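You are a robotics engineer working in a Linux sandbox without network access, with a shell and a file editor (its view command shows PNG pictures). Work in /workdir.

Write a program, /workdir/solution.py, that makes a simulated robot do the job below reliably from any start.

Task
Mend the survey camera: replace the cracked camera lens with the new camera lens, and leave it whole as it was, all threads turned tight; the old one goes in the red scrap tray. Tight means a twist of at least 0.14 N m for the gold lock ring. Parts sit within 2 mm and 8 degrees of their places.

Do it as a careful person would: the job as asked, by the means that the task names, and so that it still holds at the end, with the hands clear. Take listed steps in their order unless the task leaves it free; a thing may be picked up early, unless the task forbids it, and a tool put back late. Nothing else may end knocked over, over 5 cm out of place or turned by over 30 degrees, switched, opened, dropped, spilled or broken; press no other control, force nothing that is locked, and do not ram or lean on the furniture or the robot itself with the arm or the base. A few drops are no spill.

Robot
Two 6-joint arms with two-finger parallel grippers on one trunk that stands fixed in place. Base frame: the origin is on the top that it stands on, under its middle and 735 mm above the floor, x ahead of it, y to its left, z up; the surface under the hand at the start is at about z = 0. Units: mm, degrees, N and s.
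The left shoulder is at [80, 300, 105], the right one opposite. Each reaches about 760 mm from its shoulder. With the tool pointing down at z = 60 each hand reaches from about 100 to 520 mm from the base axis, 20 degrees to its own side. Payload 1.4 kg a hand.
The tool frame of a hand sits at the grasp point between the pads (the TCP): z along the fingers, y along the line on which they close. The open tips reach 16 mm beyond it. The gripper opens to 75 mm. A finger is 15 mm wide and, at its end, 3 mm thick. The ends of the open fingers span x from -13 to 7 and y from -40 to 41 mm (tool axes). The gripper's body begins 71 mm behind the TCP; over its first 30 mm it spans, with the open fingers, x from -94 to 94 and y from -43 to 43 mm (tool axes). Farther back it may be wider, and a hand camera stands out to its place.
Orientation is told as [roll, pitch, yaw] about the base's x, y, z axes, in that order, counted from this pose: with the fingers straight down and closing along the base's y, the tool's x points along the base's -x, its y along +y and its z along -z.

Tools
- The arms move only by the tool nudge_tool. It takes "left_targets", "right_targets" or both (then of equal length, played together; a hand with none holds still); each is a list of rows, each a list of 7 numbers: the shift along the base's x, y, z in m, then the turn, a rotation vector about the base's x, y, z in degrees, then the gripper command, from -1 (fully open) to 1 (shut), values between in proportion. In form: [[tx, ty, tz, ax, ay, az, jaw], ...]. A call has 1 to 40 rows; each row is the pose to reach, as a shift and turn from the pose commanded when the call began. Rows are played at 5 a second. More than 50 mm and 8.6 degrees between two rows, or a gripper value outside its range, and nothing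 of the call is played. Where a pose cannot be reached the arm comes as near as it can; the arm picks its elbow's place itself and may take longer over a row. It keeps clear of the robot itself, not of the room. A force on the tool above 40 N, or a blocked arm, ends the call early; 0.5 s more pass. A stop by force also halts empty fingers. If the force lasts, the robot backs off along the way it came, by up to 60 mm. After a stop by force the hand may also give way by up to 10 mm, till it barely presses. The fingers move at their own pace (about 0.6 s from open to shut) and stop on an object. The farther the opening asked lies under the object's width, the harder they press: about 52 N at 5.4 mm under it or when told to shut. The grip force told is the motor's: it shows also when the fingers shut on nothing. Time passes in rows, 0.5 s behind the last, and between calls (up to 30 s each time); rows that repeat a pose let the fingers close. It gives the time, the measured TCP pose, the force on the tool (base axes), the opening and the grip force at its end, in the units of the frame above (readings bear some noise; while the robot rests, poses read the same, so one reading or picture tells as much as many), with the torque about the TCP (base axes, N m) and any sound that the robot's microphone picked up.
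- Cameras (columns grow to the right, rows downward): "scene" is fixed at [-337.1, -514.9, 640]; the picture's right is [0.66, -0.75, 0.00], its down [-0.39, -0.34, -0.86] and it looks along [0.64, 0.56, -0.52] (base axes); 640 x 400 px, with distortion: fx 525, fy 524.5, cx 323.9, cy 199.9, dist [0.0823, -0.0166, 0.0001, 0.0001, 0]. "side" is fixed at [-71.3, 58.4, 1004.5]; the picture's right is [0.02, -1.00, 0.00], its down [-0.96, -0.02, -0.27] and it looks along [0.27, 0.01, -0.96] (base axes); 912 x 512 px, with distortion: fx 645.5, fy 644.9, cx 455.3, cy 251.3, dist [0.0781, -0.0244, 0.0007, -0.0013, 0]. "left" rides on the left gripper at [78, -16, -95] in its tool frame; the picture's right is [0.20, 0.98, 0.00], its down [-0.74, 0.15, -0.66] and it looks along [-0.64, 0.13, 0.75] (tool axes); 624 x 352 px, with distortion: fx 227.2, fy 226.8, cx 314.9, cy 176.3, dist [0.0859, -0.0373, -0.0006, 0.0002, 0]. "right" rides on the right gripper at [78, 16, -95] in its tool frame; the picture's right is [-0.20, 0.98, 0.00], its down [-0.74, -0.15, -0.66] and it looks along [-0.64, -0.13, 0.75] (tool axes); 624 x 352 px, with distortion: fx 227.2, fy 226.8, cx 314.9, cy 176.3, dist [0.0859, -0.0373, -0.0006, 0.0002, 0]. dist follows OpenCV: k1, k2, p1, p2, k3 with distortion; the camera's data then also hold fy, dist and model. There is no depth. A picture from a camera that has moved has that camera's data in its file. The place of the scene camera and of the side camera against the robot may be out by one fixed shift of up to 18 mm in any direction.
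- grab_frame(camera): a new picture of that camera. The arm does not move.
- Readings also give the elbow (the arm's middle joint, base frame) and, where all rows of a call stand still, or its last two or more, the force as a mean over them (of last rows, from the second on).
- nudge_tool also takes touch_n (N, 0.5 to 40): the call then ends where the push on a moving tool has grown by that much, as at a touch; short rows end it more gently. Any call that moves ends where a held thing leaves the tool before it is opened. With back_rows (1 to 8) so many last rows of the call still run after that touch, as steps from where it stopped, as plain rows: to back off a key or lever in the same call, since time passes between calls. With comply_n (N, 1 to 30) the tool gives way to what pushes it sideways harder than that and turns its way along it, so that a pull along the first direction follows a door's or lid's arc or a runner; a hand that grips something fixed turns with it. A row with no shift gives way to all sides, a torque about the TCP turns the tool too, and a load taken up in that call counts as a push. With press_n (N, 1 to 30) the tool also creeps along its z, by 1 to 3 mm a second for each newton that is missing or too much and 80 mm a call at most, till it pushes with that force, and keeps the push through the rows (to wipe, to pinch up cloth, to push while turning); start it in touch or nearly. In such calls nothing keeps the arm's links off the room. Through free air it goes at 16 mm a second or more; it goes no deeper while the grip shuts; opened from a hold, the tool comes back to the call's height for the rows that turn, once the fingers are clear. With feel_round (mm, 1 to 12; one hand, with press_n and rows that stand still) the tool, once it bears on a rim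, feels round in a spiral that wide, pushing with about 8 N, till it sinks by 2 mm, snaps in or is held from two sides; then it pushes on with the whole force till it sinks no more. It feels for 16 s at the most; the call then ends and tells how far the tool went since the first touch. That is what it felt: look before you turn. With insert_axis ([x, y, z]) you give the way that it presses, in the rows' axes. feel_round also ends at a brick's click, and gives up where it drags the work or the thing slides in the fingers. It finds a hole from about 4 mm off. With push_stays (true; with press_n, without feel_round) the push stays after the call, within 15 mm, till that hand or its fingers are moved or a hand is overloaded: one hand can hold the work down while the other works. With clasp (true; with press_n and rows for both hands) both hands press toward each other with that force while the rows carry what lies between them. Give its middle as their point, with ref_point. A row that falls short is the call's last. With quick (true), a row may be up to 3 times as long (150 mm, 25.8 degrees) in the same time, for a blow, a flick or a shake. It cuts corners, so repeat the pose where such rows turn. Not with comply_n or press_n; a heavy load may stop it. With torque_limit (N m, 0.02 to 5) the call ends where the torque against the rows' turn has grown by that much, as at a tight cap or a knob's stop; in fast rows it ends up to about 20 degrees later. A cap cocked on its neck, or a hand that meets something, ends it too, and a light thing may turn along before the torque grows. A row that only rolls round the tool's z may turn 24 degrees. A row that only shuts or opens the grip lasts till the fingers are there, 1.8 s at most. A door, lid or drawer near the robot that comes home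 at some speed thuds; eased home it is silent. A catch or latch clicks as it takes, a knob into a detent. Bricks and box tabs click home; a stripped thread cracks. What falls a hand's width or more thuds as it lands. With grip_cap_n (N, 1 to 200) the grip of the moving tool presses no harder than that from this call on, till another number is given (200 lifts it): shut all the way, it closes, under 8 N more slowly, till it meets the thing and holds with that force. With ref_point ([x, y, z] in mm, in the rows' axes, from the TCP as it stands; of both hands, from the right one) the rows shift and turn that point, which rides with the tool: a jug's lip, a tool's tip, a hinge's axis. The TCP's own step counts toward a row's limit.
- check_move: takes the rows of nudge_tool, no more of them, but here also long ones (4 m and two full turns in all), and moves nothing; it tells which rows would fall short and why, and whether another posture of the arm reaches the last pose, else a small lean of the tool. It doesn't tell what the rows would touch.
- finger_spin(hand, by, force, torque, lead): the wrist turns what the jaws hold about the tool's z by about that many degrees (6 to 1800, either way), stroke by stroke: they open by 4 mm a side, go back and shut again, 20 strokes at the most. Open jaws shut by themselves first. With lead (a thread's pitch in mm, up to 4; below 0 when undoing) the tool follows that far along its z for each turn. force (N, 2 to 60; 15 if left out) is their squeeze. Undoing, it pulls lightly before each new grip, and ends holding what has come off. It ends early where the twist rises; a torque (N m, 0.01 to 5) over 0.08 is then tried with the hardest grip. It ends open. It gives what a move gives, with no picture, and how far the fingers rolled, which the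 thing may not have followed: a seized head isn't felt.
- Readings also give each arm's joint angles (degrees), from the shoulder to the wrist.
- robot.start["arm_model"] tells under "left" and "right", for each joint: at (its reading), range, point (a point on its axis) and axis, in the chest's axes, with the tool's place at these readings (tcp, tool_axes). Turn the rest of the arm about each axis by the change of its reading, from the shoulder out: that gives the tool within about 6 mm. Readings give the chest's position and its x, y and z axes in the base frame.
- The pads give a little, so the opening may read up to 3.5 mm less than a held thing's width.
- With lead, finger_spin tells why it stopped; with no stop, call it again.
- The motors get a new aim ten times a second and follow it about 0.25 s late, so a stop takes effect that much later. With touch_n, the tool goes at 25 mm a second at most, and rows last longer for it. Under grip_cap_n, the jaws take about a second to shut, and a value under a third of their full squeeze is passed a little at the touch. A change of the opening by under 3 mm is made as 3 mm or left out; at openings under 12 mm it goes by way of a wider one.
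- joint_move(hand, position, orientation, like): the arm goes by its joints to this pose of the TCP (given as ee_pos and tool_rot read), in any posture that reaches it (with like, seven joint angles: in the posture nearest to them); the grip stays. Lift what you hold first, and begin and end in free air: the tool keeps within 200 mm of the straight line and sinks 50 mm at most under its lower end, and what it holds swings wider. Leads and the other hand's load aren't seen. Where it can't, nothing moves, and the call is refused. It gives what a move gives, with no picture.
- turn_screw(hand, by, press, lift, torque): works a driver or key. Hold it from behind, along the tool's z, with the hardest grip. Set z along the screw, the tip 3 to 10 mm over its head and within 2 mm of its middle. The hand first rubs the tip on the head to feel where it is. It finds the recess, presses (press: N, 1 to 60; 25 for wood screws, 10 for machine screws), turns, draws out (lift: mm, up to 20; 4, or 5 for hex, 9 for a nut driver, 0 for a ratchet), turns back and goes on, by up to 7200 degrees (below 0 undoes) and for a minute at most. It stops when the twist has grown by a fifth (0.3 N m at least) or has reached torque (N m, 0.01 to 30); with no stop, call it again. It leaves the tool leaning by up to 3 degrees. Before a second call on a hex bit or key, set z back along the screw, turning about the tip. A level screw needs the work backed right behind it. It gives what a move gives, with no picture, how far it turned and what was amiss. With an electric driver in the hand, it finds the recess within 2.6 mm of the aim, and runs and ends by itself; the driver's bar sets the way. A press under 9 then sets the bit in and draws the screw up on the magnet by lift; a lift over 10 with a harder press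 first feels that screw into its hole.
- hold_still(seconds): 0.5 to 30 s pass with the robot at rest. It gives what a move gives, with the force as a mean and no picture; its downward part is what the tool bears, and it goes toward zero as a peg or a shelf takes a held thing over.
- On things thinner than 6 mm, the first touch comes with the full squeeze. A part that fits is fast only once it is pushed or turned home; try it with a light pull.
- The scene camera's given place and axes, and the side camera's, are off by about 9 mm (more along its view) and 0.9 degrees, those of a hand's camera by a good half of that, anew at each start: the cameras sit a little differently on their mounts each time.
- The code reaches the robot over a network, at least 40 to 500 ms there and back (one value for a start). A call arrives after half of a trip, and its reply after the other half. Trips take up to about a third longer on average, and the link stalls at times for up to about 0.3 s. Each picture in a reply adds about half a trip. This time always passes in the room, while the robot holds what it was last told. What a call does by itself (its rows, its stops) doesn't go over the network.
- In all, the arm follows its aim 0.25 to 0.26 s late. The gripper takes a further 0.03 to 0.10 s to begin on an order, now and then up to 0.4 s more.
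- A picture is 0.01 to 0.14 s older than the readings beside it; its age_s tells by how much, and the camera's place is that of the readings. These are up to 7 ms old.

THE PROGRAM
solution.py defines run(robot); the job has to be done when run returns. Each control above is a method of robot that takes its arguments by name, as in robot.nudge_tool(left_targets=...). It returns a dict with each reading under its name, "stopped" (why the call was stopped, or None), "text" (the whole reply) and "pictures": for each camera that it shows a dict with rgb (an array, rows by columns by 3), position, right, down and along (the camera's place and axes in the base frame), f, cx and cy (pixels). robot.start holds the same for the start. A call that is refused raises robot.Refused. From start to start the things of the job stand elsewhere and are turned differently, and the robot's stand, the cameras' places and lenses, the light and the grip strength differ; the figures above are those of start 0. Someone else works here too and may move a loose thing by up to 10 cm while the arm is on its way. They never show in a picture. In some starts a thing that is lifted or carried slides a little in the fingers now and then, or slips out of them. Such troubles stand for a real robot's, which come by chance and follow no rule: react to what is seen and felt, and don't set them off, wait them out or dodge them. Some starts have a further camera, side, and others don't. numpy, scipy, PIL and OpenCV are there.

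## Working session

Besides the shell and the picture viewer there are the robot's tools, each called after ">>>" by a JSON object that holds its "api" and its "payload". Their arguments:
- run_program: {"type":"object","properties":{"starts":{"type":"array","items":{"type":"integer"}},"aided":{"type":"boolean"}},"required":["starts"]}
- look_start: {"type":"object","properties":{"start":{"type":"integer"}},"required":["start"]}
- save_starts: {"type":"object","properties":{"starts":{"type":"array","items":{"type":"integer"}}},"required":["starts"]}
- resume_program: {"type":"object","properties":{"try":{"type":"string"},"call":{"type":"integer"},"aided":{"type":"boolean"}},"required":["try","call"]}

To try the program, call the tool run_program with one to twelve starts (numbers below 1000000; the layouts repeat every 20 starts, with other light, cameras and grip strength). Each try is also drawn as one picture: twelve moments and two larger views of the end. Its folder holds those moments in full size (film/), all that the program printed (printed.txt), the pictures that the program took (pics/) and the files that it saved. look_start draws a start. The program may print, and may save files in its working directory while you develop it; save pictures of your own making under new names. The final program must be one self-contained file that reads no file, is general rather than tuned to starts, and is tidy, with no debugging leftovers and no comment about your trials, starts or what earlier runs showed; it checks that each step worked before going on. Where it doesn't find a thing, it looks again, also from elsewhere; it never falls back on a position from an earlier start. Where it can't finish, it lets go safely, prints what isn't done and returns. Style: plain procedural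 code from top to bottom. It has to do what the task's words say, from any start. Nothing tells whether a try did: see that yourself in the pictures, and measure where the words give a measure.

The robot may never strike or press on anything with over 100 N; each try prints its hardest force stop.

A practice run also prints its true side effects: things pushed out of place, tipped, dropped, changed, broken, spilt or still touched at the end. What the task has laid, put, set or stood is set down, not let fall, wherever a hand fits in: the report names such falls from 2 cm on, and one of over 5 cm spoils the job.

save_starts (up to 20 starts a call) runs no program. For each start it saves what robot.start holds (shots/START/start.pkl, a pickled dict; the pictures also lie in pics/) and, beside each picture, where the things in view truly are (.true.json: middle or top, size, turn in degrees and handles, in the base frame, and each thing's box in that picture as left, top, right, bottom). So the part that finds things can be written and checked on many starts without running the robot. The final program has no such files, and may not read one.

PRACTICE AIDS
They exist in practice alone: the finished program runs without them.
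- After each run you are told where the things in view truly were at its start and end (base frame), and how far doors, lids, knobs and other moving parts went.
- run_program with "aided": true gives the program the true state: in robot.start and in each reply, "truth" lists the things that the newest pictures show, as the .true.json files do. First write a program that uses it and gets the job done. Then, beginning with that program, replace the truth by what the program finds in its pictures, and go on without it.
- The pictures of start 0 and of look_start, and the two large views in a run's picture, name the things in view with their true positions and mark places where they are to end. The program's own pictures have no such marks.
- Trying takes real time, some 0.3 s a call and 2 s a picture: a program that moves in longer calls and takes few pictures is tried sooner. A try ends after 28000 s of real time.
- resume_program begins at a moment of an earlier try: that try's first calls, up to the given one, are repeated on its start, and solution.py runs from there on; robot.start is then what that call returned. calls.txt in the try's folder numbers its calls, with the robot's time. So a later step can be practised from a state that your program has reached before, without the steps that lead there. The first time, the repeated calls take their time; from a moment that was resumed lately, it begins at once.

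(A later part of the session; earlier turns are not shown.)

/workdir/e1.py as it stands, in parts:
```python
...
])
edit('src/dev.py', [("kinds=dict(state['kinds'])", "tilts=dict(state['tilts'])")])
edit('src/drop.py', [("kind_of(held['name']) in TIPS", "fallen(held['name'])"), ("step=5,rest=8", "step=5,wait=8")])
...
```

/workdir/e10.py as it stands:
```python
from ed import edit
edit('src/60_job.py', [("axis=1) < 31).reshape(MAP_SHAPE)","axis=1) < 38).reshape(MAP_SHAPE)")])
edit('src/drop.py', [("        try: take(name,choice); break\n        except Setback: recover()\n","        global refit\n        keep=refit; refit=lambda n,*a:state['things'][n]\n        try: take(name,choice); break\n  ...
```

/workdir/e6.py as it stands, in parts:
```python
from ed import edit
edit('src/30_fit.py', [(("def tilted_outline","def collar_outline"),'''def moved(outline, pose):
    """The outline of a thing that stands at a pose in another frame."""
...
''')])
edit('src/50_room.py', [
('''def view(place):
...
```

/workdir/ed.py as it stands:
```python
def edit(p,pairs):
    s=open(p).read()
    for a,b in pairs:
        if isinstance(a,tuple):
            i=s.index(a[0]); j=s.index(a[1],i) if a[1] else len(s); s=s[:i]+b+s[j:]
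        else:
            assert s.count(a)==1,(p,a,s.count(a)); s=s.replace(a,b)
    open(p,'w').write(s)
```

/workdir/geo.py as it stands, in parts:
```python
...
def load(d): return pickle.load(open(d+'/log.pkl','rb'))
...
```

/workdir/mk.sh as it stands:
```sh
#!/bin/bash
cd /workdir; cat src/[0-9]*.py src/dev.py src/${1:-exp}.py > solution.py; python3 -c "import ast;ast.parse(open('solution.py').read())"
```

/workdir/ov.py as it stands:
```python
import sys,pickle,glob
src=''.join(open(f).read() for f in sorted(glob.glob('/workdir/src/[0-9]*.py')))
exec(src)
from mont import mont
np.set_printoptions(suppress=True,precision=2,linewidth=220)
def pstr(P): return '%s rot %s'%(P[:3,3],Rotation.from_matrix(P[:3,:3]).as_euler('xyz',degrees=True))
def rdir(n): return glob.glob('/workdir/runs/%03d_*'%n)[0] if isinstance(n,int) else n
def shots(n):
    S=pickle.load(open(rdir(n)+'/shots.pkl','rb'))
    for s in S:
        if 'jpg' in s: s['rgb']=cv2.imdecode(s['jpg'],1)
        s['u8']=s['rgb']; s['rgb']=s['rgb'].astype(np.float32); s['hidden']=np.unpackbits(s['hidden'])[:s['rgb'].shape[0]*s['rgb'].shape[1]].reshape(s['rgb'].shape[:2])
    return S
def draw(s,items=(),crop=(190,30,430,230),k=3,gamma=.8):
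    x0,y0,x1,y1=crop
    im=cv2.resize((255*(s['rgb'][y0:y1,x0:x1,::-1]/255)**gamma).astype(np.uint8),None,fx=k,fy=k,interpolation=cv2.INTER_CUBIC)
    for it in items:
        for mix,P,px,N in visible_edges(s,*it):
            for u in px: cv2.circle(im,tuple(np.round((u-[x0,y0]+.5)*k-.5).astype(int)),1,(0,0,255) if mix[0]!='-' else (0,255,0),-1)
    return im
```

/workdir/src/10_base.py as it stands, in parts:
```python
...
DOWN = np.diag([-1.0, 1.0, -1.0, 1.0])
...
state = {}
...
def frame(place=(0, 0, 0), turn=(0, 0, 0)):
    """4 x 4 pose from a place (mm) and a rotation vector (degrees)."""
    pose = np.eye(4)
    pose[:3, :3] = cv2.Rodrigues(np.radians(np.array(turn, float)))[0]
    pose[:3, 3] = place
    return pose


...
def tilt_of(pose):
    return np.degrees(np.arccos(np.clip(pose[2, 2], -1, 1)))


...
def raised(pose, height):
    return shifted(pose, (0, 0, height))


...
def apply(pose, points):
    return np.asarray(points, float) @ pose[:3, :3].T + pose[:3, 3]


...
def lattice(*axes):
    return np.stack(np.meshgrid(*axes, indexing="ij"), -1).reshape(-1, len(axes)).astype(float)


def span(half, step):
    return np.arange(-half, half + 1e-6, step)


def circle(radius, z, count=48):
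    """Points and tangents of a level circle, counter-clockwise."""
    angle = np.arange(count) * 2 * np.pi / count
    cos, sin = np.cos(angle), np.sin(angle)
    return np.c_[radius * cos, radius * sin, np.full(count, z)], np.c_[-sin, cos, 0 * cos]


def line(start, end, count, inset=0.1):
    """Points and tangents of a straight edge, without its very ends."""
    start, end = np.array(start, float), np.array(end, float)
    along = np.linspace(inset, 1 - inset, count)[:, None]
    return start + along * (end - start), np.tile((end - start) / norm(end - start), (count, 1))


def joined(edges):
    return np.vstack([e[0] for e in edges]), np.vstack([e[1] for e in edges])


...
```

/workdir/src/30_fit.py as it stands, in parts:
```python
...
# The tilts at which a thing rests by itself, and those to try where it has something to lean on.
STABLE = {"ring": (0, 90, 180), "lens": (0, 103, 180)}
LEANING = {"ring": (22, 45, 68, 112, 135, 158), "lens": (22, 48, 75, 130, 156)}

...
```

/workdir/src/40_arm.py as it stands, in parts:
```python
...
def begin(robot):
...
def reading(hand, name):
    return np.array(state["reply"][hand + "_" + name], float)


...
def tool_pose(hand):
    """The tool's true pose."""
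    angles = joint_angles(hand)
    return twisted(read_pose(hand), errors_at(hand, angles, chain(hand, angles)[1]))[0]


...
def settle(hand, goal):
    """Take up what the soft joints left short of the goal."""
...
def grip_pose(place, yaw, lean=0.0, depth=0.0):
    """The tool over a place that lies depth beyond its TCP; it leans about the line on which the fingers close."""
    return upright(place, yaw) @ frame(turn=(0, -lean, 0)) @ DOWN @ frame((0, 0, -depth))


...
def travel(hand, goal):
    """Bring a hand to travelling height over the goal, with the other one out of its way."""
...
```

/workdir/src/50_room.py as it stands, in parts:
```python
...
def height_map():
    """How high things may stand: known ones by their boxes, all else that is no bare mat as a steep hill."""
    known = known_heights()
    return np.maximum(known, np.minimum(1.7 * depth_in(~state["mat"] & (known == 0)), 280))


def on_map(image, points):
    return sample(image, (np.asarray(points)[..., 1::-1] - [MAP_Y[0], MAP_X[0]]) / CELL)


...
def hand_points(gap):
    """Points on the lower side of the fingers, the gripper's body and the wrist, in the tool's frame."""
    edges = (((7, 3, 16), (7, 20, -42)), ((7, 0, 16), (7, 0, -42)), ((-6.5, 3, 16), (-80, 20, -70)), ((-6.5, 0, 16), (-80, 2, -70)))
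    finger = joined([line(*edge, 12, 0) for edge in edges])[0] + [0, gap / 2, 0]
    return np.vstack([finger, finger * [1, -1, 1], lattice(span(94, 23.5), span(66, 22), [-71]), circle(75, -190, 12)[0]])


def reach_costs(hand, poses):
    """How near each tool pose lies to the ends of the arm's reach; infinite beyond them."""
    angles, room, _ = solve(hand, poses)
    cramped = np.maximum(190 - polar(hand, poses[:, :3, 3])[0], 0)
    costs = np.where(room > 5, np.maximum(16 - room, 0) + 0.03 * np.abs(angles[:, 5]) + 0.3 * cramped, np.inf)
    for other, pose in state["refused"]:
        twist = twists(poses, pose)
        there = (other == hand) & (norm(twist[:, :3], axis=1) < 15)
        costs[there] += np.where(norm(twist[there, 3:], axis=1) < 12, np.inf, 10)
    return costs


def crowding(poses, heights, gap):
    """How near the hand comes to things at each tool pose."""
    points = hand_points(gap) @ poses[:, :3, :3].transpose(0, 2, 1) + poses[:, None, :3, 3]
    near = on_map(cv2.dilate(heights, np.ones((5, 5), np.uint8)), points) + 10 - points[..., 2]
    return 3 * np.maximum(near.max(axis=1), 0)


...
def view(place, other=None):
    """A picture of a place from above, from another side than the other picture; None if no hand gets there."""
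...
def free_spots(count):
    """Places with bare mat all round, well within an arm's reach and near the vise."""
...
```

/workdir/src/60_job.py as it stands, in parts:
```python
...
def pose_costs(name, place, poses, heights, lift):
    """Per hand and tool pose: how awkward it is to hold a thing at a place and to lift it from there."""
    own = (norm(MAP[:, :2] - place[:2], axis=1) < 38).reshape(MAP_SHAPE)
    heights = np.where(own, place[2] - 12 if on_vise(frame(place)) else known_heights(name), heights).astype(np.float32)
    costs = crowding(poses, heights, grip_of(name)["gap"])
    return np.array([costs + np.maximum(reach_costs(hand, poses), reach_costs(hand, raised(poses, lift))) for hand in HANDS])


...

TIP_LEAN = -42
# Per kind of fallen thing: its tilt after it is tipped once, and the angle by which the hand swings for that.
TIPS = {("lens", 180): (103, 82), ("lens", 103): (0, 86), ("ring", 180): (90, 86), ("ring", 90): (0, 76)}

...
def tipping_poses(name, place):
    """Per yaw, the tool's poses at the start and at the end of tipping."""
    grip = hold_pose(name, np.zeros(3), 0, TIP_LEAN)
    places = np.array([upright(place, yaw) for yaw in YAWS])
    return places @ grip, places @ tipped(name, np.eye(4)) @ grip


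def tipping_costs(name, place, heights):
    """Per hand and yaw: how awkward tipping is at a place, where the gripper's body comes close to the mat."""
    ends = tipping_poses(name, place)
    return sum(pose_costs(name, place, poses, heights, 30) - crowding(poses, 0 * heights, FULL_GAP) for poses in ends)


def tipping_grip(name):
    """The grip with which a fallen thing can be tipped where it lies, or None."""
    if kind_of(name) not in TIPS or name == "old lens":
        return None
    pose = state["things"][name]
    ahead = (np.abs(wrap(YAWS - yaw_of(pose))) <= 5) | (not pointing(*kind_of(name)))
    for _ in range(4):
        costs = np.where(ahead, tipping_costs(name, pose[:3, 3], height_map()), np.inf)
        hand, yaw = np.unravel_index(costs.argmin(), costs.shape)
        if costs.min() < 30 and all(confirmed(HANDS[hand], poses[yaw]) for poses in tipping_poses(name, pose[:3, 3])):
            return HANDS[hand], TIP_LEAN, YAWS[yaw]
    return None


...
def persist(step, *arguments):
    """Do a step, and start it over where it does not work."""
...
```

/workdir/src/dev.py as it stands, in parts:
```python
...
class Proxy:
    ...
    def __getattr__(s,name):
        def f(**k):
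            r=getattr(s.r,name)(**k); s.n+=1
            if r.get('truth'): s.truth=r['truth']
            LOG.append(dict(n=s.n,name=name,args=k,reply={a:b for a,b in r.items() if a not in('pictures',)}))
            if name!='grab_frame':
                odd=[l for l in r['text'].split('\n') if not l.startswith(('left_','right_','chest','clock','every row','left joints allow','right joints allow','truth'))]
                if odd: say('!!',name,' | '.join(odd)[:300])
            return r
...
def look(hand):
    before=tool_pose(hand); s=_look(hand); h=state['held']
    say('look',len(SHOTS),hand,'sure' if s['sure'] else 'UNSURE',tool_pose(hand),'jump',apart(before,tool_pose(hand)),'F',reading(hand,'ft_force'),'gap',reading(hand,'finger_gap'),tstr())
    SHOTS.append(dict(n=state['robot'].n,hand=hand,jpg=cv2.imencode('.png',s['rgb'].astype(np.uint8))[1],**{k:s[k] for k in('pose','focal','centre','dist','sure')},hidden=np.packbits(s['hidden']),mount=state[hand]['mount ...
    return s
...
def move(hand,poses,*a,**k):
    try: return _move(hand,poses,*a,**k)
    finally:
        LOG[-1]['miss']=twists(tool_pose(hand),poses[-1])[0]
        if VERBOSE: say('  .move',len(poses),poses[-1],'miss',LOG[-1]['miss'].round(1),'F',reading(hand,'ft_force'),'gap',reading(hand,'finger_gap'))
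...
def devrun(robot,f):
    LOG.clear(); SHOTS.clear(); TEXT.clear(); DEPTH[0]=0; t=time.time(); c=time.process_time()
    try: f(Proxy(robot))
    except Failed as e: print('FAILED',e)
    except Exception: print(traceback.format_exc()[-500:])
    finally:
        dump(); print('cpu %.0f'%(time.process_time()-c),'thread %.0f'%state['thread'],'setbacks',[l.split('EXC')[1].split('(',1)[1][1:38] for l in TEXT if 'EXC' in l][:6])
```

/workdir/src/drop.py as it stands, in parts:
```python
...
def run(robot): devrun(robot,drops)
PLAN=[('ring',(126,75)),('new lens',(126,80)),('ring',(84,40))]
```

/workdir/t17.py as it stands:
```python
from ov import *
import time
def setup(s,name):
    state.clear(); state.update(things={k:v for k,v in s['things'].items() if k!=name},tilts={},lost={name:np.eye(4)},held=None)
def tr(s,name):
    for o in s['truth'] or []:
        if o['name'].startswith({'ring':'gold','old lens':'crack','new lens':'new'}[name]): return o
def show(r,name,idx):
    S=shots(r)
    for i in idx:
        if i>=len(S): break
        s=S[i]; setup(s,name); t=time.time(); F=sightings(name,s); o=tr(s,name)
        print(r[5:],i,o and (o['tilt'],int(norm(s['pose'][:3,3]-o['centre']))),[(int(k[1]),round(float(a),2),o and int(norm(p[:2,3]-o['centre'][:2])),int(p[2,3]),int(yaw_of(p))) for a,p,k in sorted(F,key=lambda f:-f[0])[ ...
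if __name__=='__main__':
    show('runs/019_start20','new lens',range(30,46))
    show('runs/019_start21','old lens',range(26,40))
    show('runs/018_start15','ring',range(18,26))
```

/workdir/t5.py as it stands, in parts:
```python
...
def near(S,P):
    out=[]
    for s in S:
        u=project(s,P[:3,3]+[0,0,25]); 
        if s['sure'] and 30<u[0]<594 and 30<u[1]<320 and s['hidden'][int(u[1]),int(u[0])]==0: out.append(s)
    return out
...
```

```bash
cd /workdir; grep -n "DROP" runs/025_start22/log.txt | cut -c1-100; awk '/DROP/{f=1} f' runs/025_start22/log.txt | sed -n '14,75p' | cut -c1-200
```

```text
310: 207 DROP <[325.  297.1  72.2] y-70.1 t79.0> 102
 211     view [325.43 296.17]
 213       !! nudge_tool stops so far: 1, the hardest at 40 N
 214       !! nudge_tool stops so far: 1, the hardest at 40 N
 214         .move 22 <[295.7 296.2 140. ] y-0.0 t12.0> miss [-1.  -1.5  1.6 -0.2  0.3 -0.7] F [-0.2  1.2 -2. ] gap 74.8
 215       look 35 left sure <[294.3 296.3 142.6] y-0.5 t11.8> jump (1.96, 0.26) F [-0.2  1.2 -2. ] gap 74.8 gold[314, 329, 7] y-38 t180 crack[380, 0, 83] y-90 t0 new[360, 117, 20] y-19 t2
 215      -> shot
 215     view [314.56 328.53] shot
 217       !! nudge_tool stops so far: 1, the hardest at 40 N
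 217         .move 12 <[314.6 328.5 140. ] y-60.0 t0.0> miss [ 1.5  2.6  1.2  0.2 -1.1  0.9] F [-2.4  0.6 -1.2] gap 74.8
 218       look 36 left sure <[316.4 331.4 142. ] y-59.1 t1.0> jump (0.94, 0.18) F [-2.4  0.6 -1.2] gap 74.8 gold[314, 329, 7] y-38 t180 crack[380, 0, 83] y-90 t0 new[360, 117, 20] y-19 t2
 218      -> shot
 218     note_best ring ((1.99, <[314.6 328.5   0. ] y-0.0 t0.0>, (ring, 180)), (2.08, <[314.5 327.6   0. ] y-0.0 t0.0>, (ring, 180))) -> True
 220   tipping_grip ring -> (left, -42, 290)
 220   take ring (left, -42, 290)
 221     !! nudge_tool stops so far: 1, the hardest at 40 N
 221       .move 8 <[316.9 321.  140. ] y-69.4 t40.3> miss [ 2.6 -3.1 -1.1 -1.3  0.5 -0.2] F [-1.   1.   0.2] gap 67.8
 222     look 37 left sure <[319.3 317.  138.5] y-69.4 t39.0> jump (0.98, 0.07) F [-1.   1.   0.2] gap 67.8 gold[314, 329, 7] y-38 t180 crack[380, 0, 83] y-90 t0 new[360, 117, 20] y-19 t2
 222     refit ring shot 12 0 -> <[313.9 329.1   0. ] y-0.0 t0.0> share 0.66
 223     !! nudge_tool stops so far: 1, the hardest at 40 N
 223       .move 1 <[316.3 322.5  54.8] y-70.0 t42.0> miss [-3.8  3.5  5.2  1.4 -0.5 -0.2] F [-1.2 -1.   1.2] gap 67.8
 224     look 38 left sure <[312.5 325.5  59.7] y-70.4 t43.1> jump (0.60, 0.20) F [-1.2 -1.   1.2] gap 67.8 gold[314, 329, 7] y-38 t180 crack[380, 0, 83] y-90 t0 new[360, 117, 20] y-19 t2
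 224     refit ring shot 5 0 -> <[315.1 328.1   0. ] y-0.0 t0.0> share 0.44
 225     !! nudge_tool stops so far: 1, the hardest at 40 N
 225       .move 1 <[317.5 321.5  53.8] y-70.0 t42.0> miss [ 0.5 -1.2 -1.3  0.5  0.1  0.1] F [-3.   1.6  0.1] gap 67.8
 226     !! nudge_tool stops so far: 1, the hardest at 40 N
 226       .move 1 <[317.5 321.5  53.8] y-70.0 t42.0> miss [-0.5 -0.4 -1.2  0.   0.3 -0.3] F [ 3.1 -1.7 -0.3] gap 67.8
 227     !! nudge_tool stops so far: 1, the hardest at 40 N
 227       .move 1 <[317.5 321.5  53.8] y-70.0 t42.0> miss [ 0.7  0.3 -0.4 -0.3 -0.   0.2] F [ 0.8  0.4 -1.4] gap 67.8
 228     !! nudge_tool stops so far: 1, the hardest at 40 N
 228       .move 1 <[317.5 321.5  49.4] y-70.0 t42.0> miss [ 0.1 -0.5  1.8 -0.3 -0.1  0. ] F [1.2 0.  0.9] gap 67.8
 229     !! nudge_tool stops so far: 1, the hardest at 40 N
 229       .move 1 <[317.5 321.5  47.2] y-70.0 t42.0> miss [-0.6 -0.4 -0.8 -0.3  0.1  0.1] F [-1.  -0.1  1.8] gap 67.8
 230     !! nudge_tool stops so far: 1, the hardest at 40 N
 230       .move 1 <[317.5 321.5  42.4] y-70.0 t42.0> miss [ 0.1 -0.6  0.7 -0.2  0.3  0.1] F [-1.4  0.8  1.5] gap 67.8
 231     !! nudge_tool stops so far: 1, the hardest at 40 N
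 231       .move 1 <[317.5 321.5  39.1] y-70.0 t42.0> miss [-0.6 -0.3 -0.3 -0.3  0.1  0.1] F [-0.5  0.9  1.1] gap 67.8
 232     !! nudge_tool stops so far: 1, the hardest at 40 N
 232       .move 1 <[317.5 321.5  34.8] y-70.0 t42.0> miss [ 0.1  0.1 -0.5  0.1  0.2 -0.1] F [-1.7  0.8  1.5] gap 67.8
 233     !! nudge_tool stops so far: 1, the hardest at 40 N
 233       .move 1 <[317.5 321.5  30.2] y-70.0 t42.0> miss [ 0.5  0.5 -0.2  0.1  0.2 -0. ] F [-0.1 -0.4  0.8] gap 67.8
 234     !! nudge_tool stops so far: 1, the hardest at 40 N
 234       .move 1 <[317.5 321.5  26. ] y-70.0 t42.0> miss [ 0.3 -0.2 -0.  -0.1 -0.4 -0.1] F [ 0.1 -0.1  1.6] gap 67.8
 235     !! nudge_tool stops so far: 1, the hardest at 40 N
 235       .move 1 <[317.5 321.5  22. ] y-70.0 t42.0> miss [-0.3  0.4  1.7 -0.  -0.1 -0.1] F [-0.5  0.5  7.2] gap 67.8
 236     !! nudge_tool stops so far: 1, the hardest at 40 N
 236       .move 1 <[317.5 321.5  19.8] y-70.0 t42.0> miss [-0.3  0.6  4.1  0.5  0.4 -0. ] F [ 0.9 -1.9 15.3] gap 67.5
 236     slide left <[317.5 321.5  19.8] y-70.0 t42.0> 4 12 -> False
 236     EXC take Setback('the fingers do not get down round the ring')
 236   recover
 237     !! nudge_tool stops so far: 1, the hardest at 40 N
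 237       .move 1 <[317.2 322.1  23.9] y-70.0 t42.6> miss [-1.4 -0.4  1.1  0.3  0.6 -0.1] F [-3.3 -3.6 14.5] gap 74.0
 238     !! nudge_tool stops so far: 1, the hardest at 40 N
 238       .move 1 <[315.8 321.8  32. ] y-70.1 t43.1> miss [ 0.7  0.1 -5.5 -0.1 -0.2 -0. ] F [ 0.5 -2.7  0.8] gap 74.5
 239     !! nudge_tool stops so far: 1, the hardest at 40 N
 239       .move 1 <[315.8 321.8  33.5] y-70.1 t43.1> miss [ 2.7 -1.2 -3.8 -0.4 -1.2 -0.1] F [ 1.   0.3 -2.6] gap 74.5
 240     !! nudge_tool stops so far: 1, the hardest at 40 N
 240       .move 1 <[315.8 321.8  36.7] y-70.1 t43.1> miss [ 1.3  0.5  0.  -0.1 -0.1  0.1] F [ 1.5 -1.7 -1.6] gap 74.5
 241     !! nudge_tool stops so far: 1, the hardest at 40 N
 241       .move 1 <[315.8 321.8  43.8] y-70.1 t43.1> miss [-0.3  0.1 -0.3 -0.   0.  -0. ] F [ 0.6 -0.6 -1.8] gap 74.5
 242     !! nudge_tool stops so far: 1, the hardest at 40 N
 242       .move 1 <[315.8 321.8  45. ] y-70.1 t43.1> miss [-0.4  0.7 -0.4 -0.   0.   0.1] F [ 0.7 -0.6 -3. ] gap 74.5
 242     slide left <[315.8 321.8  45. ] y-70.1 t43.1> 7 20 -> True
```

```bash
cd /workdir && cat > src/probe.py <<'EOF'
def probe(robot):
    begin(robot); persist(survey)
    hand='left'; place=np.array([318,320,0.]); state[hand]['gap']=68
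    view(place)
    for lean in (0,-20,-30,-36,-42,-48,20,30,36,42,48,54):
        g=grip_pose(place,290,lean)
        travel(hand,raised(g,60)) if lean in(0,20) else None
        move(hand,[raised(g,55)]); look(hand); settle(hand,raised(g,36)); look(hand)
        F=[];Z=[]
        for k in range(22):
            move(hand,[raised(g,tool_pose(hand)[2,3]-2)]); F.append(reading(hand,'ft_force')[2]); Z.append(tool_pose(hand)[2,3])
            if F[-1]>np.median(F)+7 and k>1: break
        t=tool_pose(hand); s=look(hand); t2=tool_pose(hand); P=apply(t2,hand_points(68))
        print(lean,'tilt %.1f z %.1f %.1f F %.0f model low %.1f'%(tilt_of(t2@DOWN),t[2,3],t2[2,3],F[-1],P[:,2].min()),hand_points(68)[P[:,2].argmin()],'T',reading(hand,'ft_torque'))
        move(hand,[raised(t2,35)])
def run(robot): devrun(robot,probe)
EOF
./mk.sh probe
```

```text
(no output)
```

>>> {"api": "run_program", "payload": {"starts": [22], "aided": true}}

```text
start 22: the program ran to its end; ended at 274 s after 248 calls; force stops 0; side effects: none; picture: runs/026_start22/film.png
truly, at the start (base frame, mm): new camera lens middle [360.0, 117.0, 20.0], turned -19.0 degrees; gold lock ring middle [380.0, 0.0, 79.0], turned -90.0 degrees; cracked camera lens middle [380.0, 0.0, 83.0], turned -90.0 degrees; optic scrap top [350.0, -235.0, 4.0], turned -94.0 degrees; red scrap tray middle [350.0, -235.0, 15.0], turned -94.0 degrees; red motor arm middle [720.0, -320.0, 25.0], turned 170.0 degrees; black cell carrier middle [620.0, -520.0, 49.0], turned -100.0 degrees; leaflet middle [614.0, 3.0, 133.0], turned -96.0 degrees
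truly, at the end (base frame, mm): new camera lens middle [360.0, 117.0, 20.0], turned -19.0 degrees; gold lock ring middle [380.0, 0.0, 79.0], turned -90.0 degrees; cracked camera lens middle [380.0, 0.0, 83.0], turned -90.0 degrees; optic scrap top [350.0, -235.0, 4.0], turned -94.0 degrees; red scrap tray middle [350.0, -235.0, 15.0], turned -94.0 degrees; black cell carrier middle [620.0, -520.0, 49.0], turned -100.0 degrees; leaflet middle [614.0, 3.0, 133.0], turned -96.0 degrees
0 tilt 0.3 z 16.4 17.1 F 9 model low 1.0 [-6.5 37.  16. ] T [-0.1  -0.02  0.01]
-20 tilt 20.5 z 16.7 18.1 F 11 model low 0.9 [ -6.5 -37.   16. ] T [-0.21  0.3   0.15]
-30 tilt 30.4 z 16.8 17.8 F 9 model low 0.6 [-6.5 37.  16. ] T [-0.11  0.11  0.08]
-36 tilt 36.5 z 16.3 17.4 F 10 model low 0.6 [ -6.5 -37.   16. ] T [-0.14  0.33  0.26]
-42 tilt 41.9 z 22.8 23.9 F 12 model low 7.6 [ -6.5 -37.   16. ] T [-1.45  0.06  0.8 ]
-48 tilt 48.0 z 32.5 34.4 F 19 model low 11.9 [-94.  66. -71.] T [-2.01 -0.32  0.7 ]
20 tilt 20.1 z 17.6 18.7 F 16 model low 1.2 [  7. -37.  16.] T [-0.1   0.62 -0.1 ]
30 tilt 30.5 z 17.4 18.7 F 14 model low 1.3 [ 7. 37. 16.] T [ 0.19 -0.37  0.1 ]
36 tilt 36.3 z 17.3 18.6 F 8 model low 1.5 [  7. -37.  16.] T [-0.11  0.31 -0.19]
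42 tilt 42.7 z 16.9 18.2 F 12 model low 1.5 [ 7. 37. 16.] T [ 0.18 -0.29  0.11]
48 tilt 48.7 z 16.5 16.5 F 9 model low -7.6 [ 94.  66. -71.] T [ 0.15 -0.26  0.12]
54 tilt 53.8 z 18.2 18.2 F 10 model low -15.9 [ 94.  66. -71.] T [ 1.24  0.61 -0.05]
cpu 8 thread 0 setbacks []
```

```bash
cd /workdir && cat > e11.py <<'EOF'
from ed import edit
edit('src/50_room.py', [(('    """Points on the lower side of the fingers','def reach_costs'),'''    """Points on the lower side of the fingers, the gripper's body, the camera and the wrist, in the tool's frame."""
    edges = [((7, 3, 16), (7, 20, -42)), ((7, 0, 16), (7, 0, -42)), ((-6.5, 3, 16), (-50, 14, -35)), ((-6.5, 0, 16), (-50, 2, -35)),
             ((-50, 14, -35), (-94, 20, -54)), ((-50, 2, -35), (-94, 2, -54))]
    finger = joined([line(*edge, 9, 0) for edge in edges])[0] + [0, gap / 2, 0]
    body, camera = lattice(span(82, 20.5) - 12, span(66, 22), [-71]), lattice([96], span(44, 22), [-103])
    return np.vstack([finger, finger * [1, -1, 1], body, camera, circle(75, -190, 12)[0]])


''')])
edit('src/60_job.py', [("TIP_LEAN = -42","TIP_LEAN = -35"),
('{("lens", 180): (103, 82), ("lens", 103): (0, 86), ("ring", 180): (90, 86), ("ring", 90): (0, 76)}','{("lens", 180): (103, 77), ("lens", 103): (0, 83), ("ring", 180): (90, 83), ("ring", 90): (0, 72)}')])
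edit('src/dev.py', [("'every row',","'stops so far','every row',")])
EOF
python3 e11.py; sed -i 's/(90,86)/(90,83)/g' src/drop.py; cat > t27.py <<'EOF'
from ov import *
for r,name,tilt in (('025_start22','ring',180),('025_start22','ring',90),('025_start22','new lens',103)):
    state.update(pickle.load(open('runs/%s/state.pkl'%r,'rb'))); state['held']=None; state['refused']=[]
    state['tilts']={name:tilt}; h=height_map(); print(r,name,tilt,[(P[0][2,3].round(1),apply(P[0],hand_points(68))[:,2].min().round(1),apply(P[0],hand_points(68))[-70:,2].min().round(1)) for P in tipping_poses(name,np.zeros(3))])
    for s in free_spots(16)[:7]:
        c=tipping_costs(name,s,h); c0=tipping_costs(name,s,0*h)
        print(s[:2],' '.join('%s%d:%d/%d'%('LR'[a],10*b,c[a,b],c0[a,b]) for a,b in zip(*np.nonzero(np.isfinite(c)))))
EOF
python3 t27.py
```

```text
025_start22 ring 180 [(np.float64(20.0), np.float64(3.2), np.float64(36.0)), (np.float64(32.7), np.float64(16.8), np.float64(28.2))]
[220. -80.] L20:93/18 L210:258/14 R120:62/12 R130:39/10 R330:982/12 R340:1003/11
[240. 100.] L10:82/10 L20:99/6 L30:106/13 L230:91/10 L240:26/5 L250:30/9 L260:34/13
[320. 220.] L40:11/11 L50:7/7 L60:11/11 L260:104/12 L270:98/5 L280:102/9 L290:102/13
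[320. 320.] L60:11/11 L70:7/7 L80:9/9 L280:15/15 L290:4/4 L300:7/7 L310:11/11
[300. 420.] L80:13/13 L90:9/9 L100:5/5 L310:4/4 L320:7/7 L330:11/11
[ 320. -400.] R50:77/12 R60:75/11 R260:47/11 R270:48/12
[120. -80.] L0:1158/13 L190:1148/11 L200:123/13 R0:1153/8 R10:1156/11 R130:1190/11 R140:1187/8 R150:1151/14
025_start22 ring 90 [(np.float64(32.0), np.float64(15.2), np.float64(48.0)), (np.float64(22.4), np.float64(5.4), np.float64(37.0))]
[220. -80.] L20:70/11 L200:83/10 R120:124/14 R130:77/9 R140:76/8 R320:93/12 R330:119/8 R340:124/13
[220. 100.] L0:130/13 L10:119/10 L20:136/6 L30:135/6 L220:94/6 L230:103/4 L240:118/8 L250:121/11
[320. 220.] L40:13/13 L50:9/9 L60:5/5 L70:30/11 L250:84/11 L260:81/4 L270:84/7 L280:88/11
[320. 320.] L60:13/13 L70:10/10 L80:6/6 L90:9/9 L270:14/14 L280:4/4 L290:6/6 L300:10/10 L310:13/13
[300. 420.] L90:11/11 L100:7/7 L110:5/5 L290:15/15 L300:4/4 L310:5/5 L320:9/9 L330:13/13
[ 320. -400.] R50:63/14 R60:58/9 R70:62/9 R250:9/9 R260:9/9
[120. -80.] L0:1116/11 L10:1117/12 L180:1175/12 L190:1128/7 R0:1115/10 R10:1118/13 R130:1176/14 R140:1173/10 R150:1128/7 R160:1175/12 R340:1120/14 R350:1111/6
025_start22 new lens 103 [(np.float64(27.5), np.float64(10.7), np.float64(43.5)), (np.float64(24.5), np.float64(8.6), np.float64(20.0))]
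[220. -80.] L20:91/18 R120:67/13 R130:78/10 R330:1001/12 R340:1023/12
[240. 100.] L10:111/11 L20:108/8 L30:112/12 L230:108/9 L240:26/7 L250:30/10
[320. 220.] L40:12/12 L50:9/9 L60:15/9 L260:102/10 L270:98/6 L280:102/10
[320. 320.] L60:12/12 L70:9/9 L80:8/8 L280:13/13 L290:5/5 L300:9/9 L310:12/12
[300. 420.] L90:10/10 L100:6/6 L300:15/15 L310:4/4 L320:8/8 L330:12/12
[ 320. -400.] R50:80/13 R60:73/10 R260:67/11 R270:69/13
[120. -80.] L0:1179/13 L190:1144/10 L200:306/14 R0:1175/9 R10:1178/12 R130:1189/13 R140:1186/9 R150:1149/14 R350:1182/16
```

```bash
cd /workdir && ./mk.sh drop
```

```text
(no output)
```

>>> {"api": "run_program", "payload": {"starts": [22,23], "aided": true}}

```text
start 22: the program ran to its end; ended at 823 s after 441 calls; force stops 0; side effects: none; picture: runs/027_start22/film.png
truly, at the start (base frame, mm): new camera lens middle [360.0, 117.0, 20.0], turned -19.0 degrees; gold lock ring middle [380.0, 0.0, 79.0], turned -90.0 degrees; cracked camera lens middle [380.0, 0.0, 83.0], turned -90.0 degrees; optic scrap top [350.0, -235.0, 4.0], turned -94.0 degrees; red scrap tray middle [350.0, -235.0, 15.0], turned -94.0 degrees; red motor arm middle [720.0, -320.0, 25.0], turned 170.0 degrees; black cell carrier middle [620.0, -520.0, 49.0], turned -100.0 degrees; leaflet middle [614.0, 3.0, 133.0], turned -96.0 degrees
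truly, at the end (base frame, mm): new camera lens middle [327.0, 295.0, 20.0], turned 14.0 degrees; gold lock ring middle [142.0, -18.0, 7.0], turned 83.0 degrees; cracked camera lens middle [380.0, 0.0, 83.0], turned -89.0 degrees; optic scrap top [350.0, -235.0, 4.0], turned -94.0 degrees; red scrap tray middle [350.0, -235.0, 15.0], turned -94.0 degrees
ring (126, 75)
  flung 96
  ring true ([336, 260, 7], 0) seen (('ring', 0), 1, 0)
  end gold[142, -18, 7] y83 t0 crack[380, 0, 83] y-89 t0 new[360, 117, 20] y-19 t2
new lens (126, 80)
  flung 96
  new lens true ([327, 295, 20], 75) seen None
FAILED the new lens was not found
cpu 117 thread 1306 setbacks ['stopped in row 16 (left hand): the he', "the new lens was not found')"]

start 23: the program ran to its end; ended at 923 s after 724 calls; force stops 0; side effects: none; picture: runs/027_start23/film.png
truly, at the start (base frame, mm): new camera lens middle [111.0, 144.0, 20.0], turned -161.0 degrees; gold lock ring middle [280.0, 100.0, 79.0], turned -90.0 degrees; cracked camera lens middle [280.0, 100.0, 83.0], turned -90.0 degrees; optic scrap top [250.0, -135.0, 4.0], turned -94.0 degrees; black cell carrier middle [520.0, -420.0, 49.0], turned -100.0 degrees; red motor arm middle [620.0, -220.0, 25.0], turned 170.0 degrees; red scrap tray middle [250.0, -135.0, 15.0], turned -94.0 degrees; leaflet middle [580.0, 92.0, 133.0], turned -86.0 degrees
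truly, at the end (base frame, mm): new camera lens middle [121.0, -62.0, 20.0], turned 170.0 degrees; gold lock ring middle [139.0, 41.0, 7.0], turned 63.0 degrees; cracked camera lens middle [280.0, 100.0, 83.0], turned -90.0 degrees; optic scrap top [250.0, -135.0, 4.0], turned -94.0 degrees; red scrap tray middle [250.0, -135.0, 15.0], turned -94.0 degrees; black cell carrier middle [520.0, -420.0, 49.0], turned -100.0 degrees; leaflet middle [580.0, 92.0, 133.0], turned -86.0 degrees; red motor arm middle [620.0, -220.0, 25.0], turned 170.0 degrees
ring (126, 75)
  flung 96
  ring true ([288, 482, 7], 0) seen (('ring', 0), 1, 0)
  end gold[319, 300, 7] y169 t0 crack[280, 100, 83] y-90 t0 new[111, 144, 20] y-161 t0
new lens (126, 80)
  new lens true ([111, 148, 20], 0) seen (('lens', 0), 1, 0)
  flung 102
  new lens true ([318, -365, 20], 180) seen (('lens', 180), 1, 0)
  new lens true ([327, -360, 20], 0) seen (('lens', 0), 1, 0)
  new lens true ([332, -363, 20], 0) seen (('lens', 0), 1, 0)
  end gold[319, 300, 7] y169 t0 crack[280, 100, 83] y-90 t0 new[121, -62, 20] y170 t0
ring (84, 40)
  flung 84
  ring true ([312, 329, 7], 180) seen (('ring', 180), 0, 0)
  ring true ([308, 311, 7], 0) seen (('ring', 0), 1, 0)
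  end gold[139, 41, 7] y63 t0 crack[280, 100, 83] y-90 t0 new[121, -62, 20] y170 t0
cpu 89 thread 1307 setbacks ['the new lens slipped from the fingers', 'stopped in row 2 (right hand): the he', "the ring does not come free')"]
```

```bash
cd /workdir && grep -B16 "EXC take Setback('the ring does not come" runs/027_start23/log.txt | cut -c1-170; grep -B6 "slipped from" runs/027_start23/log.txt | cut -c1-200 | head -8
```

```text
 537     .move 1 <[319.7 295.1  55. ] y-80.0 t35.0> miss [-0.9  3.2  5.7  1.3 -0.3 -0.6] F [ 0.3 -0.8  0.5] gap 68.6
 538   look 98 left sure <[318.6 298.6  61.1] y-80.6 t36.4> jump (0.50, 0.17) F [ 0.3 -0.8  0.5] gap 68.6 gold[319, 300, 7] y169 t0 crack[280, 100, 83] y-90 t0 new[121, -
 539     .move 1 <[319.7 295.1  54. ] y-80.0 t35.0> miss [-0.4  0.  -0.5  0.1  0.3 -0. ] F [-2.2  1.6  0.7] gap 68.6
 540     .move 1 <[319.7 295.1  20. ] y-80.0 t35.0> miss [-0.2 -0.   2.7  0.2  0.5 -0. ] F [ 1.7 -0.8  8.8] gap 68.2
 541   look 99 left sure <[319.3 295.7  23.6] y-80.1 t35.2> jump (1.05, 0.03) F [ 1.7 -0.8  8.8] gap 68.2 gold[319, 300, 7] y169 t0 crack[280, 100, 83] y-90 t0 new[121, -
 542     .move 1 <[319.7 295.1  20. ] y-80.0 t35.0> miss [-0.5  0.8  2.9 -0.1  0.3 -0.3] F [ 4.7 -2.2 15.3] gap 68.2
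 543     .move 1 <[319.7 295.1  20. ] y-80.0 t35.0> miss [-1.1  0.5  2.1  0.1  0.8 -0.3] F [ 3.8 -1.1 19.9] gap 68.2
 544     .move 1 <[319.7 295.1  20. ] y-80.0 t35.0> miss [-1.8 -0.1  1.1  0.   0.6 -0.4] F [ 6.8 -2.1 23.4] gap 67.9
 545     .move 1 <[317.8 295.   21.1] y-80.4 t35.1> miss [-5.6 -0.4 -0.4 -0.3  2.4 -0.1] F [ 2.6 -2.2 21.2] gap 49.3
 546   look 100 left sure <[312.4 294.5  22.4] y-80.6 t35.4> jump (1.66, 0.24) F [ 2.6 -2.2 21.2] gap 49.3 gold[311, 299, 8] y169 t0 crack[280, 100, 83] y-90 t0 new[121, 
 547     .move 1 <[312.4 294.5  34.4] y-80.6 t35.4> miss [ 2.7 -0.9 -9.7 -0.2 -1.7  0.6] F [ 0.  -0.1  0.2] gap 49.3
 547   slide left <[312.4 294.5  56.4] y-80.6 t35.4> 12 16 -> False
 548     .move 1 <[319.8 295.3  21.7] y-80.4 t35.1> miss [-2.5 -0.6  2.7 -0.5  0.4  0.5] F [-3.  -1.7  4.5] gap 49.3
 549     .move 1 <[319.8 295.3  21.4] y-80.4 t35.1> miss [-1.3 -0.8  1.8 -0.5  0.7  0.1] F [ 2.1 -4.1 14.5] gap 49.3
 549   slide left <[319.8 295.3  21.1] y-80.4 t35.1> 3 6 -> False
 550     .move 1 <[318.5 294.5  25.2] y-80.3 t34.8> miss [ 7.8  0.3  0.7  0.5 -2.5 -0.6] F [ 6.2 -1.5 15.6] gap 67.9
 550   EXC take Setback('the ring does not come free')
 239       .move 1 <[111.6 145.   39.2] y79.8 t8.1> miss [ 0.4 -0.1 -0.3  0.   0.1 -0.1] F [-1.2 -3.5 -0.1] gap 28.7
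 240     look 40 right sure <[110.7 144.9  39.9] y79.9 t8.2> jump (1.58, 0.23) F [-1.2 -3.5 -0.1] gap 28.7 gold[319, 300, 7] y169 t0 crack[280, 100, 83] y-90 t0 new[111, 145, 20] y-161 t0
 241       .move 1 <[110.7 144.9  51.9] y79.9 t8.2> miss [ 0.2  0.7 -2.   0.2 -0.   0.1] F [-1.  -1.8 -2.8] gap 28.7
 242       .move 1 <[110.7 144.9  61.9] y79.9 t8.2> miss [ 0.2  0.  -0.7  0.1 -0.   0.1] F [ 0.7  0.1 -2.1] gap 19.9
 242     slide right <[110.7 144.9  61.9] y79.9 t8.2> 12 16 -> True
 243     look 41 right sure <[110.7 145.1  60.2] y79.9 t8.3> jump (0.98, 0.14) F [ 0.7  0.1 -2.1] gap 19.9 gold[319, 300, 7] y169 t0 crack[280, 100, 83] y-90 t0 new[111, 148, 20] y-162 t0
 243     EXC take Setback('the new lens slipped from the fingers')
```

```bash
cd /workdir && cat > e12.py <<'EOF'
from ed import edit
edit('src/50_room.py', [('''    near = on_map(cv2.dilate(heights, np.ones((5, 5), np.uint8)), points) + 10 - points[..., 2]
    return 3 * np.maximum(near.max(axis=1), 0)''','''    tops = on_map(cv2.dilate(heights, np.ones((5, 5), np.uint8)), points)
    return 3 * np.maximum((tops + 10 - points[..., 2]) * (tops > 2), 0).max(axis=1)''')])
edit('src/60_job.py', [(('    """Per hand and yaw: how awkward tipping','def tipping_grip'),'''    """Per hand and yaw: how awkward tipping is at a place."""
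    return sum(pose_costs(name, place, poses, heights, 30) for poses in tipping_poses(name, place))


'''),
('TIPS = {("lens", 180): (103, 77), ("lens", 103): (0, 83), ("ring", 180)','TIPS = {("lens", 180): (103, 77), ("lens", 103): (0, 83), ("lens", 75): (0, 66),\n        ("ring", 180)')])
edit('src/30_fit.py', [('"lens": (0, 103, 180)','"lens": (0, 75, 103, 180)'),('"lens": (22, 48, 75, 130, 156)','"lens": (25, 55, 89, 128, 155)')])
edit('src/drop.py', [("PLAN=[('ring',(126,75)),('new lens',(126,80)),('ring',(84,40))]","PLAN=[('new lens',(66,42)),('ring','any'),('ring','mount'),('new lens','side'),('ring','side'),('old lens','any')]")])
EOF
python3 e12.py; python3 t27.py | head -8; cat > t23.py <<'EOF'
from t17 import *
S=shots('runs/027_start22'); print(len(S))
idx=[i for i,s in enumerate(S) if (tr(s,'new lens') or {}).get('tilt')==75][:4]
show('runs/027_start22','new lens',idx)
show('runs/019_start20','new lens',(35,36))
EOF
python3 t23.py; ./mk.sh drop
```

```text
025_start22 ring 180 [(np.float64(20.0), np.float64(3.2), np.float64(36.0)), (np.float64(32.7), np.float64(16.8), np.float64(28.2))]
[220. -80.] L20:113/18 L210:258/14 R120:82/12 R130:57/10 R330:1003/12 R340:1023/11
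[240. 100.] L10:102/10 L20:120/6 L30:126/13 L230:111/10 L240:47/5 L250:51/9 L260:54/13
[320. 220.] L40:11/11 L50:7/7 L60:11/11 L260:125/12 L270:118/5 L280:122/9 L290:122/13
[320. 320.] L60:11/11 L70:7/7 L80:9/9 L280:15/15 L290:4/4 L300:7/7 L310:11/11
[300. 420.] L80:13/13 L90:9/9 L100:5/5 L310:4/4 L320:7/7 L330:11/11
[ 320. -400.] R50:97/12 R60:96/11 R260:47/11 R270:48/12
[120. -80.] L0:1158/13 L190:1168/11 L200:143/13 R0:1153/8 R10:1156/11 R130:1210/11 R140:1207/8 R150:1171/14
92
027_start22 55 (75, 237) [(75, 1.18, 5, 0, 107)] 1.5s
027_start22 56 (75, 209) [] 1.4s
027_start22 57 (75, 271) [(75, 1.1, 5, 0, 106)] 1.3s
027_start22 58 (75, 290) [(75, 1.06, 5, 0, 106)] 1.2s
019_start20 35 (103, 241) [(103, 1.16, 4, 0, -125)] 15.9s
019_start20 36 (103, 224) [(103, 1.2, 4, 0, -125)] 12.8s
```

>>> {"api": "run_program", "payload": {"starts": [20,21,24], "aided": true}}

```text
start 20: the program ran to its end; ended at 1048 s after 634 calls; force stops 0; side effects: none; picture: runs/028_start20/film.png
truly, at the start (base frame, mm): new camera lens middle [150.0, 25.0, 20.0], turned 8.0 degrees; gold lock ring middle [230.0, 100.0, 79.0], turned -90.0 degrees; cracked camera lens middle [230.0, 100.0, 83.0], turned -90.0 degrees; optic scrap top [200.0, -135.0, 4.0], turned -94.0 degrees; black cell carrier middle [470.0, -420.0, 49.0], turned -100.0 degrees; leaflet middle [512.0, 142.0, 133.0], turned -90.0 degrees; red motor arm middle [570.0, -220.0, 25.0], turned 170.0 degrees; red scrap tray middle [200.0, -135.0, 15.0], turned -94.0 degrees
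truly, at the end (base frame, mm): new camera lens middle [318.0, 378.0, 20.0], turned -79.0 degrees; gold lock ring middle [-20.0, 73.0, 7.0], turned 160.0 degrees; cracked camera lens middle [230.0, 100.0, 83.0], turned -90.0 degrees; optic scrap top [200.0, -135.0, 4.0], turned -94.0 degrees; black cell carrier middle [470.0, -420.0, 49.0], turned -100.0 degrees; red scrap tray middle [200.0, -135.0, 15.0], turned -94.0 degrees; leaflet middle [512.0, 142.0, 133.0], turned -90.0 degrees; red motor arm middle [570.0, -220.0, 25.0], turned 170.0 degrees
new lens (66, 42)
  new lens true ([107, 68, 20], 0) seen (('lens', 0), 1, 0)
  new lens true ([317, -358, 20], 0) seen (('lens', 0), 1, 0)
  flung 66
  new lens true ([313, -355, 19], 103) seen (('lens', 103), 4, 0)
  new lens true ([281, 389, 19], 103) seen (('lens', 103), 3, 0)
  new lens true ([219, 514, 20], 0) seen (('lens', 0), 1, 0)
  end gold[230, 100, 79] y-90 t0 crack[230, 100, 83] y-90 t0 new[318, 378, 20] y-79 t0
ring any
  ring true ([-20, 73, 7], 180) seen (('ring', 180), 1, 0)
  ring true ([-20, 73, 7], 180) seen (('ring', 180), 1, 0)
  ring true ([-20, 73, 7], 180) seen (('ring', 180), 1, 0)
FAILED no hand can bring the ring to its place
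cpu 198 thread 1303 setbacks ["the new lens is not where it was') sh", 'stopped in row 1 (right hand): the he', 'stopped in row 13 (left hand): the he', 'stopped in row 5 (left hand): the hel', "the ring is not where it was') share ", "the ring is not where it was') share "]

start 21: the program ran to its end; ended at 934 s after 586 calls; force stops 0; side effects: optic ring on the floor; picture: runs/028_start21/film.png
truly, at the start (base frame, mm): new camera lens middle [236.0, 198.0, 20.0], turned -1.0 degrees; gold lock ring middle [280.0, 50.0, 79.0], turned -90.0 degrees; cracked camera lens middle [280.0, 50.0, 83.0], turned -90.0 degrees; optic scrap top [250.0, -185.0, 4.0], turned -94.0 degrees; leaflet middle [490.0, 147.0, 133.0], turned -87.0 degrees; red scrap tray middle [250.0, -185.0, 15.0], turned -94.0 degrees; red motor arm middle [620.0, -270.0, 25.0], turned 170.0 degrees; black cell carrier middle [520.0, -470.0, 49.0], turned -100.0 degrees
truly, at the end (base frame, mm): new camera lens middle [141.0, 39.0, 20.0], turned -41.0 degrees; gold lock ring middle [-1847.0, 337.0, -710.0], turned -118.0 degrees; cracked camera lens middle [280.0, 50.0, 83.0], turned -90.0 degrees; optic scrap top [250.0, -185.0, 4.0], turned -94.0 degrees; black cell carrier middle [520.0, -470.0, 49.0], turned -100.0 degrees; red motor arm middle [620.0, -270.0, 25.0], turned 170.0 degrees; leaflet middle [490.0, 147.0, 133.0], turned -87.0 degrees; red scrap tray middle [250.0, -185.0, 15.0], turned -94.0 degrees
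new lens (66, 42)
  flung 66
  new lens true ([294, -438, 19], 103) seen (('lens', 103), 4, 0)
  new lens true ([300, -442, 20], 0) seen (('lens', 0), 1, 0)
  new lens true ([347, -467, 19], 103) seen (('lens', 103), 2, 0)
  new lens true ([299, -433, 20], 0) seen (('lens', 0), 1, 0)
  end gold[280, 50, 79] y-90 t0 crack[280, 50, 83] y-90 t0 new[141, 39, 20] y-41 t0
ring any
  ring true ([-1847, 337, -710], 90) seen None
FAILED the ring was not found
cpu 79 thread 1306 setbacks ['stopped in row 8 (right hand): the he', "the ring was not found')"]

start 24: the program ran to its end; ended at 1413 s after 1018 calls; force stops 0; side effects: optic cracked was dropped, not set down; picture: runs/028_start24/film.png
truly, at the start (base frame, mm): new camera lens middle [238.0, 47.0, 20.0], turned 61.0 degrees; gold lock ring middle [330.0, 0.0, 79.0], turned -90.0 degrees; cracked camera lens middle [330.0, 0.0, 83.0], turned -90.0 degrees; optic scrap top [300.0, -235.0, 4.0], turned -94.0 degrees; red scrap tray middle [300.0, -235.0, 15.0], turned -94.0 degrees; red motor arm middle [670.0, -320.0, 25.0], turned 170.0 degrees; black cell carrier middle [570.0, -520.0, 49.0], turned -100.0 degrees; leaflet middle [588.0, -41.0, 133.0], turned -106.0 degrees
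truly, at the end (base frame, mm): new camera lens middle [180.0, -61.0, 20.0], turned 71.0 degrees; gold lock ring middle [320.0, 218.0, 7.0], turned -6.0 degrees; cracked camera lens middle [327.0, -218.0, 23.0], turned 141.0 degrees; optic scrap top [300.0, -235.0, 4.0], turned -94.0 degrees; red scrap tray middle [300.0, -235.0, 15.0], turned -94.0 degrees; leaflet middle [588.0, -41.0, 133.0], turned -106.0 degrees; red motor arm middle [670.0, -320.0, 25.0], turned 170.0 degrees; black cell carrier middle [570.0, -520.0, 49.0], turned -100.0 degrees
new lens (66, 42)
  flung 66
  new lens true ([316, 301, 19], 103) seen (('lens', 103), 4, 0)
  new lens true ([234, 177, 18], 101) seen (('lens', 103), 4, 0)
  new lens true ([218, 187, 20], 0) seen (('lens', 0), 1, 0)
  end gold[330, 0, 79] y-63 t0 crack[330, 0, 83] y-90 t0 new[182, -59, 20] y111 t0
ring any
  ring true ([316, 163, 7], 0) seen (('ring', 0), 1, 0)
  end gold[299, 418, 7] y-113 t0 crack[330, 0, 83] y-89 t0 new[182, -59, 20] y111 t0
ring mount
  ring true ([299, 417, 7], 0) seen (('ring', 0), 1, 0)
  end gold[317, 221, 7] y-165 t0 crack[330, 0, 83] y-89 t0 new[182, -59, 20] y111 t0
new lens side
  new lens true ([226, -76, 19], 103) seen (('lens', 103), 4, 0)
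  new lens true ([183, 473, 20], 0) seen (('lens', 0), 0, 0)
  end gold[317, 221, 7] y-165 t0 crack[330, 0, 83] y-89 t0 new[180, -61, 20] y71 t0
ring side
  ring true ([452, 331, 7], 180) seen (('ring', 180), 1, 0)
  ring true ([462, 327, 7], 0) seen (('ring', 0), 0, 0)
  end gold[320, 218, 7] y-6 t0 crack[330, 0, 83] y-89 t0 new[180, -61, 20] y71 t0
old lens any
  old lens true ([327, -218, 23], 103) seen (('lens', np.float64(102.98573415326987)), 6, 4)
  end gold[320, 218, 7] y-6 t0 crack[327, -218, 23] y141 t103 new[180, -61, 20] y71 t0
cpu 185 thread 1308 setbacks ["the new lens is not where it was') sh", 'stopped in row 2 (left hand): the arm', 'stopped in row 2 (left hand): the arm', 'stopped in row 2 (left hand): the arm', 'stopped in row 2 (left hand): the arm', "the fingers missed the new lens')"]
```

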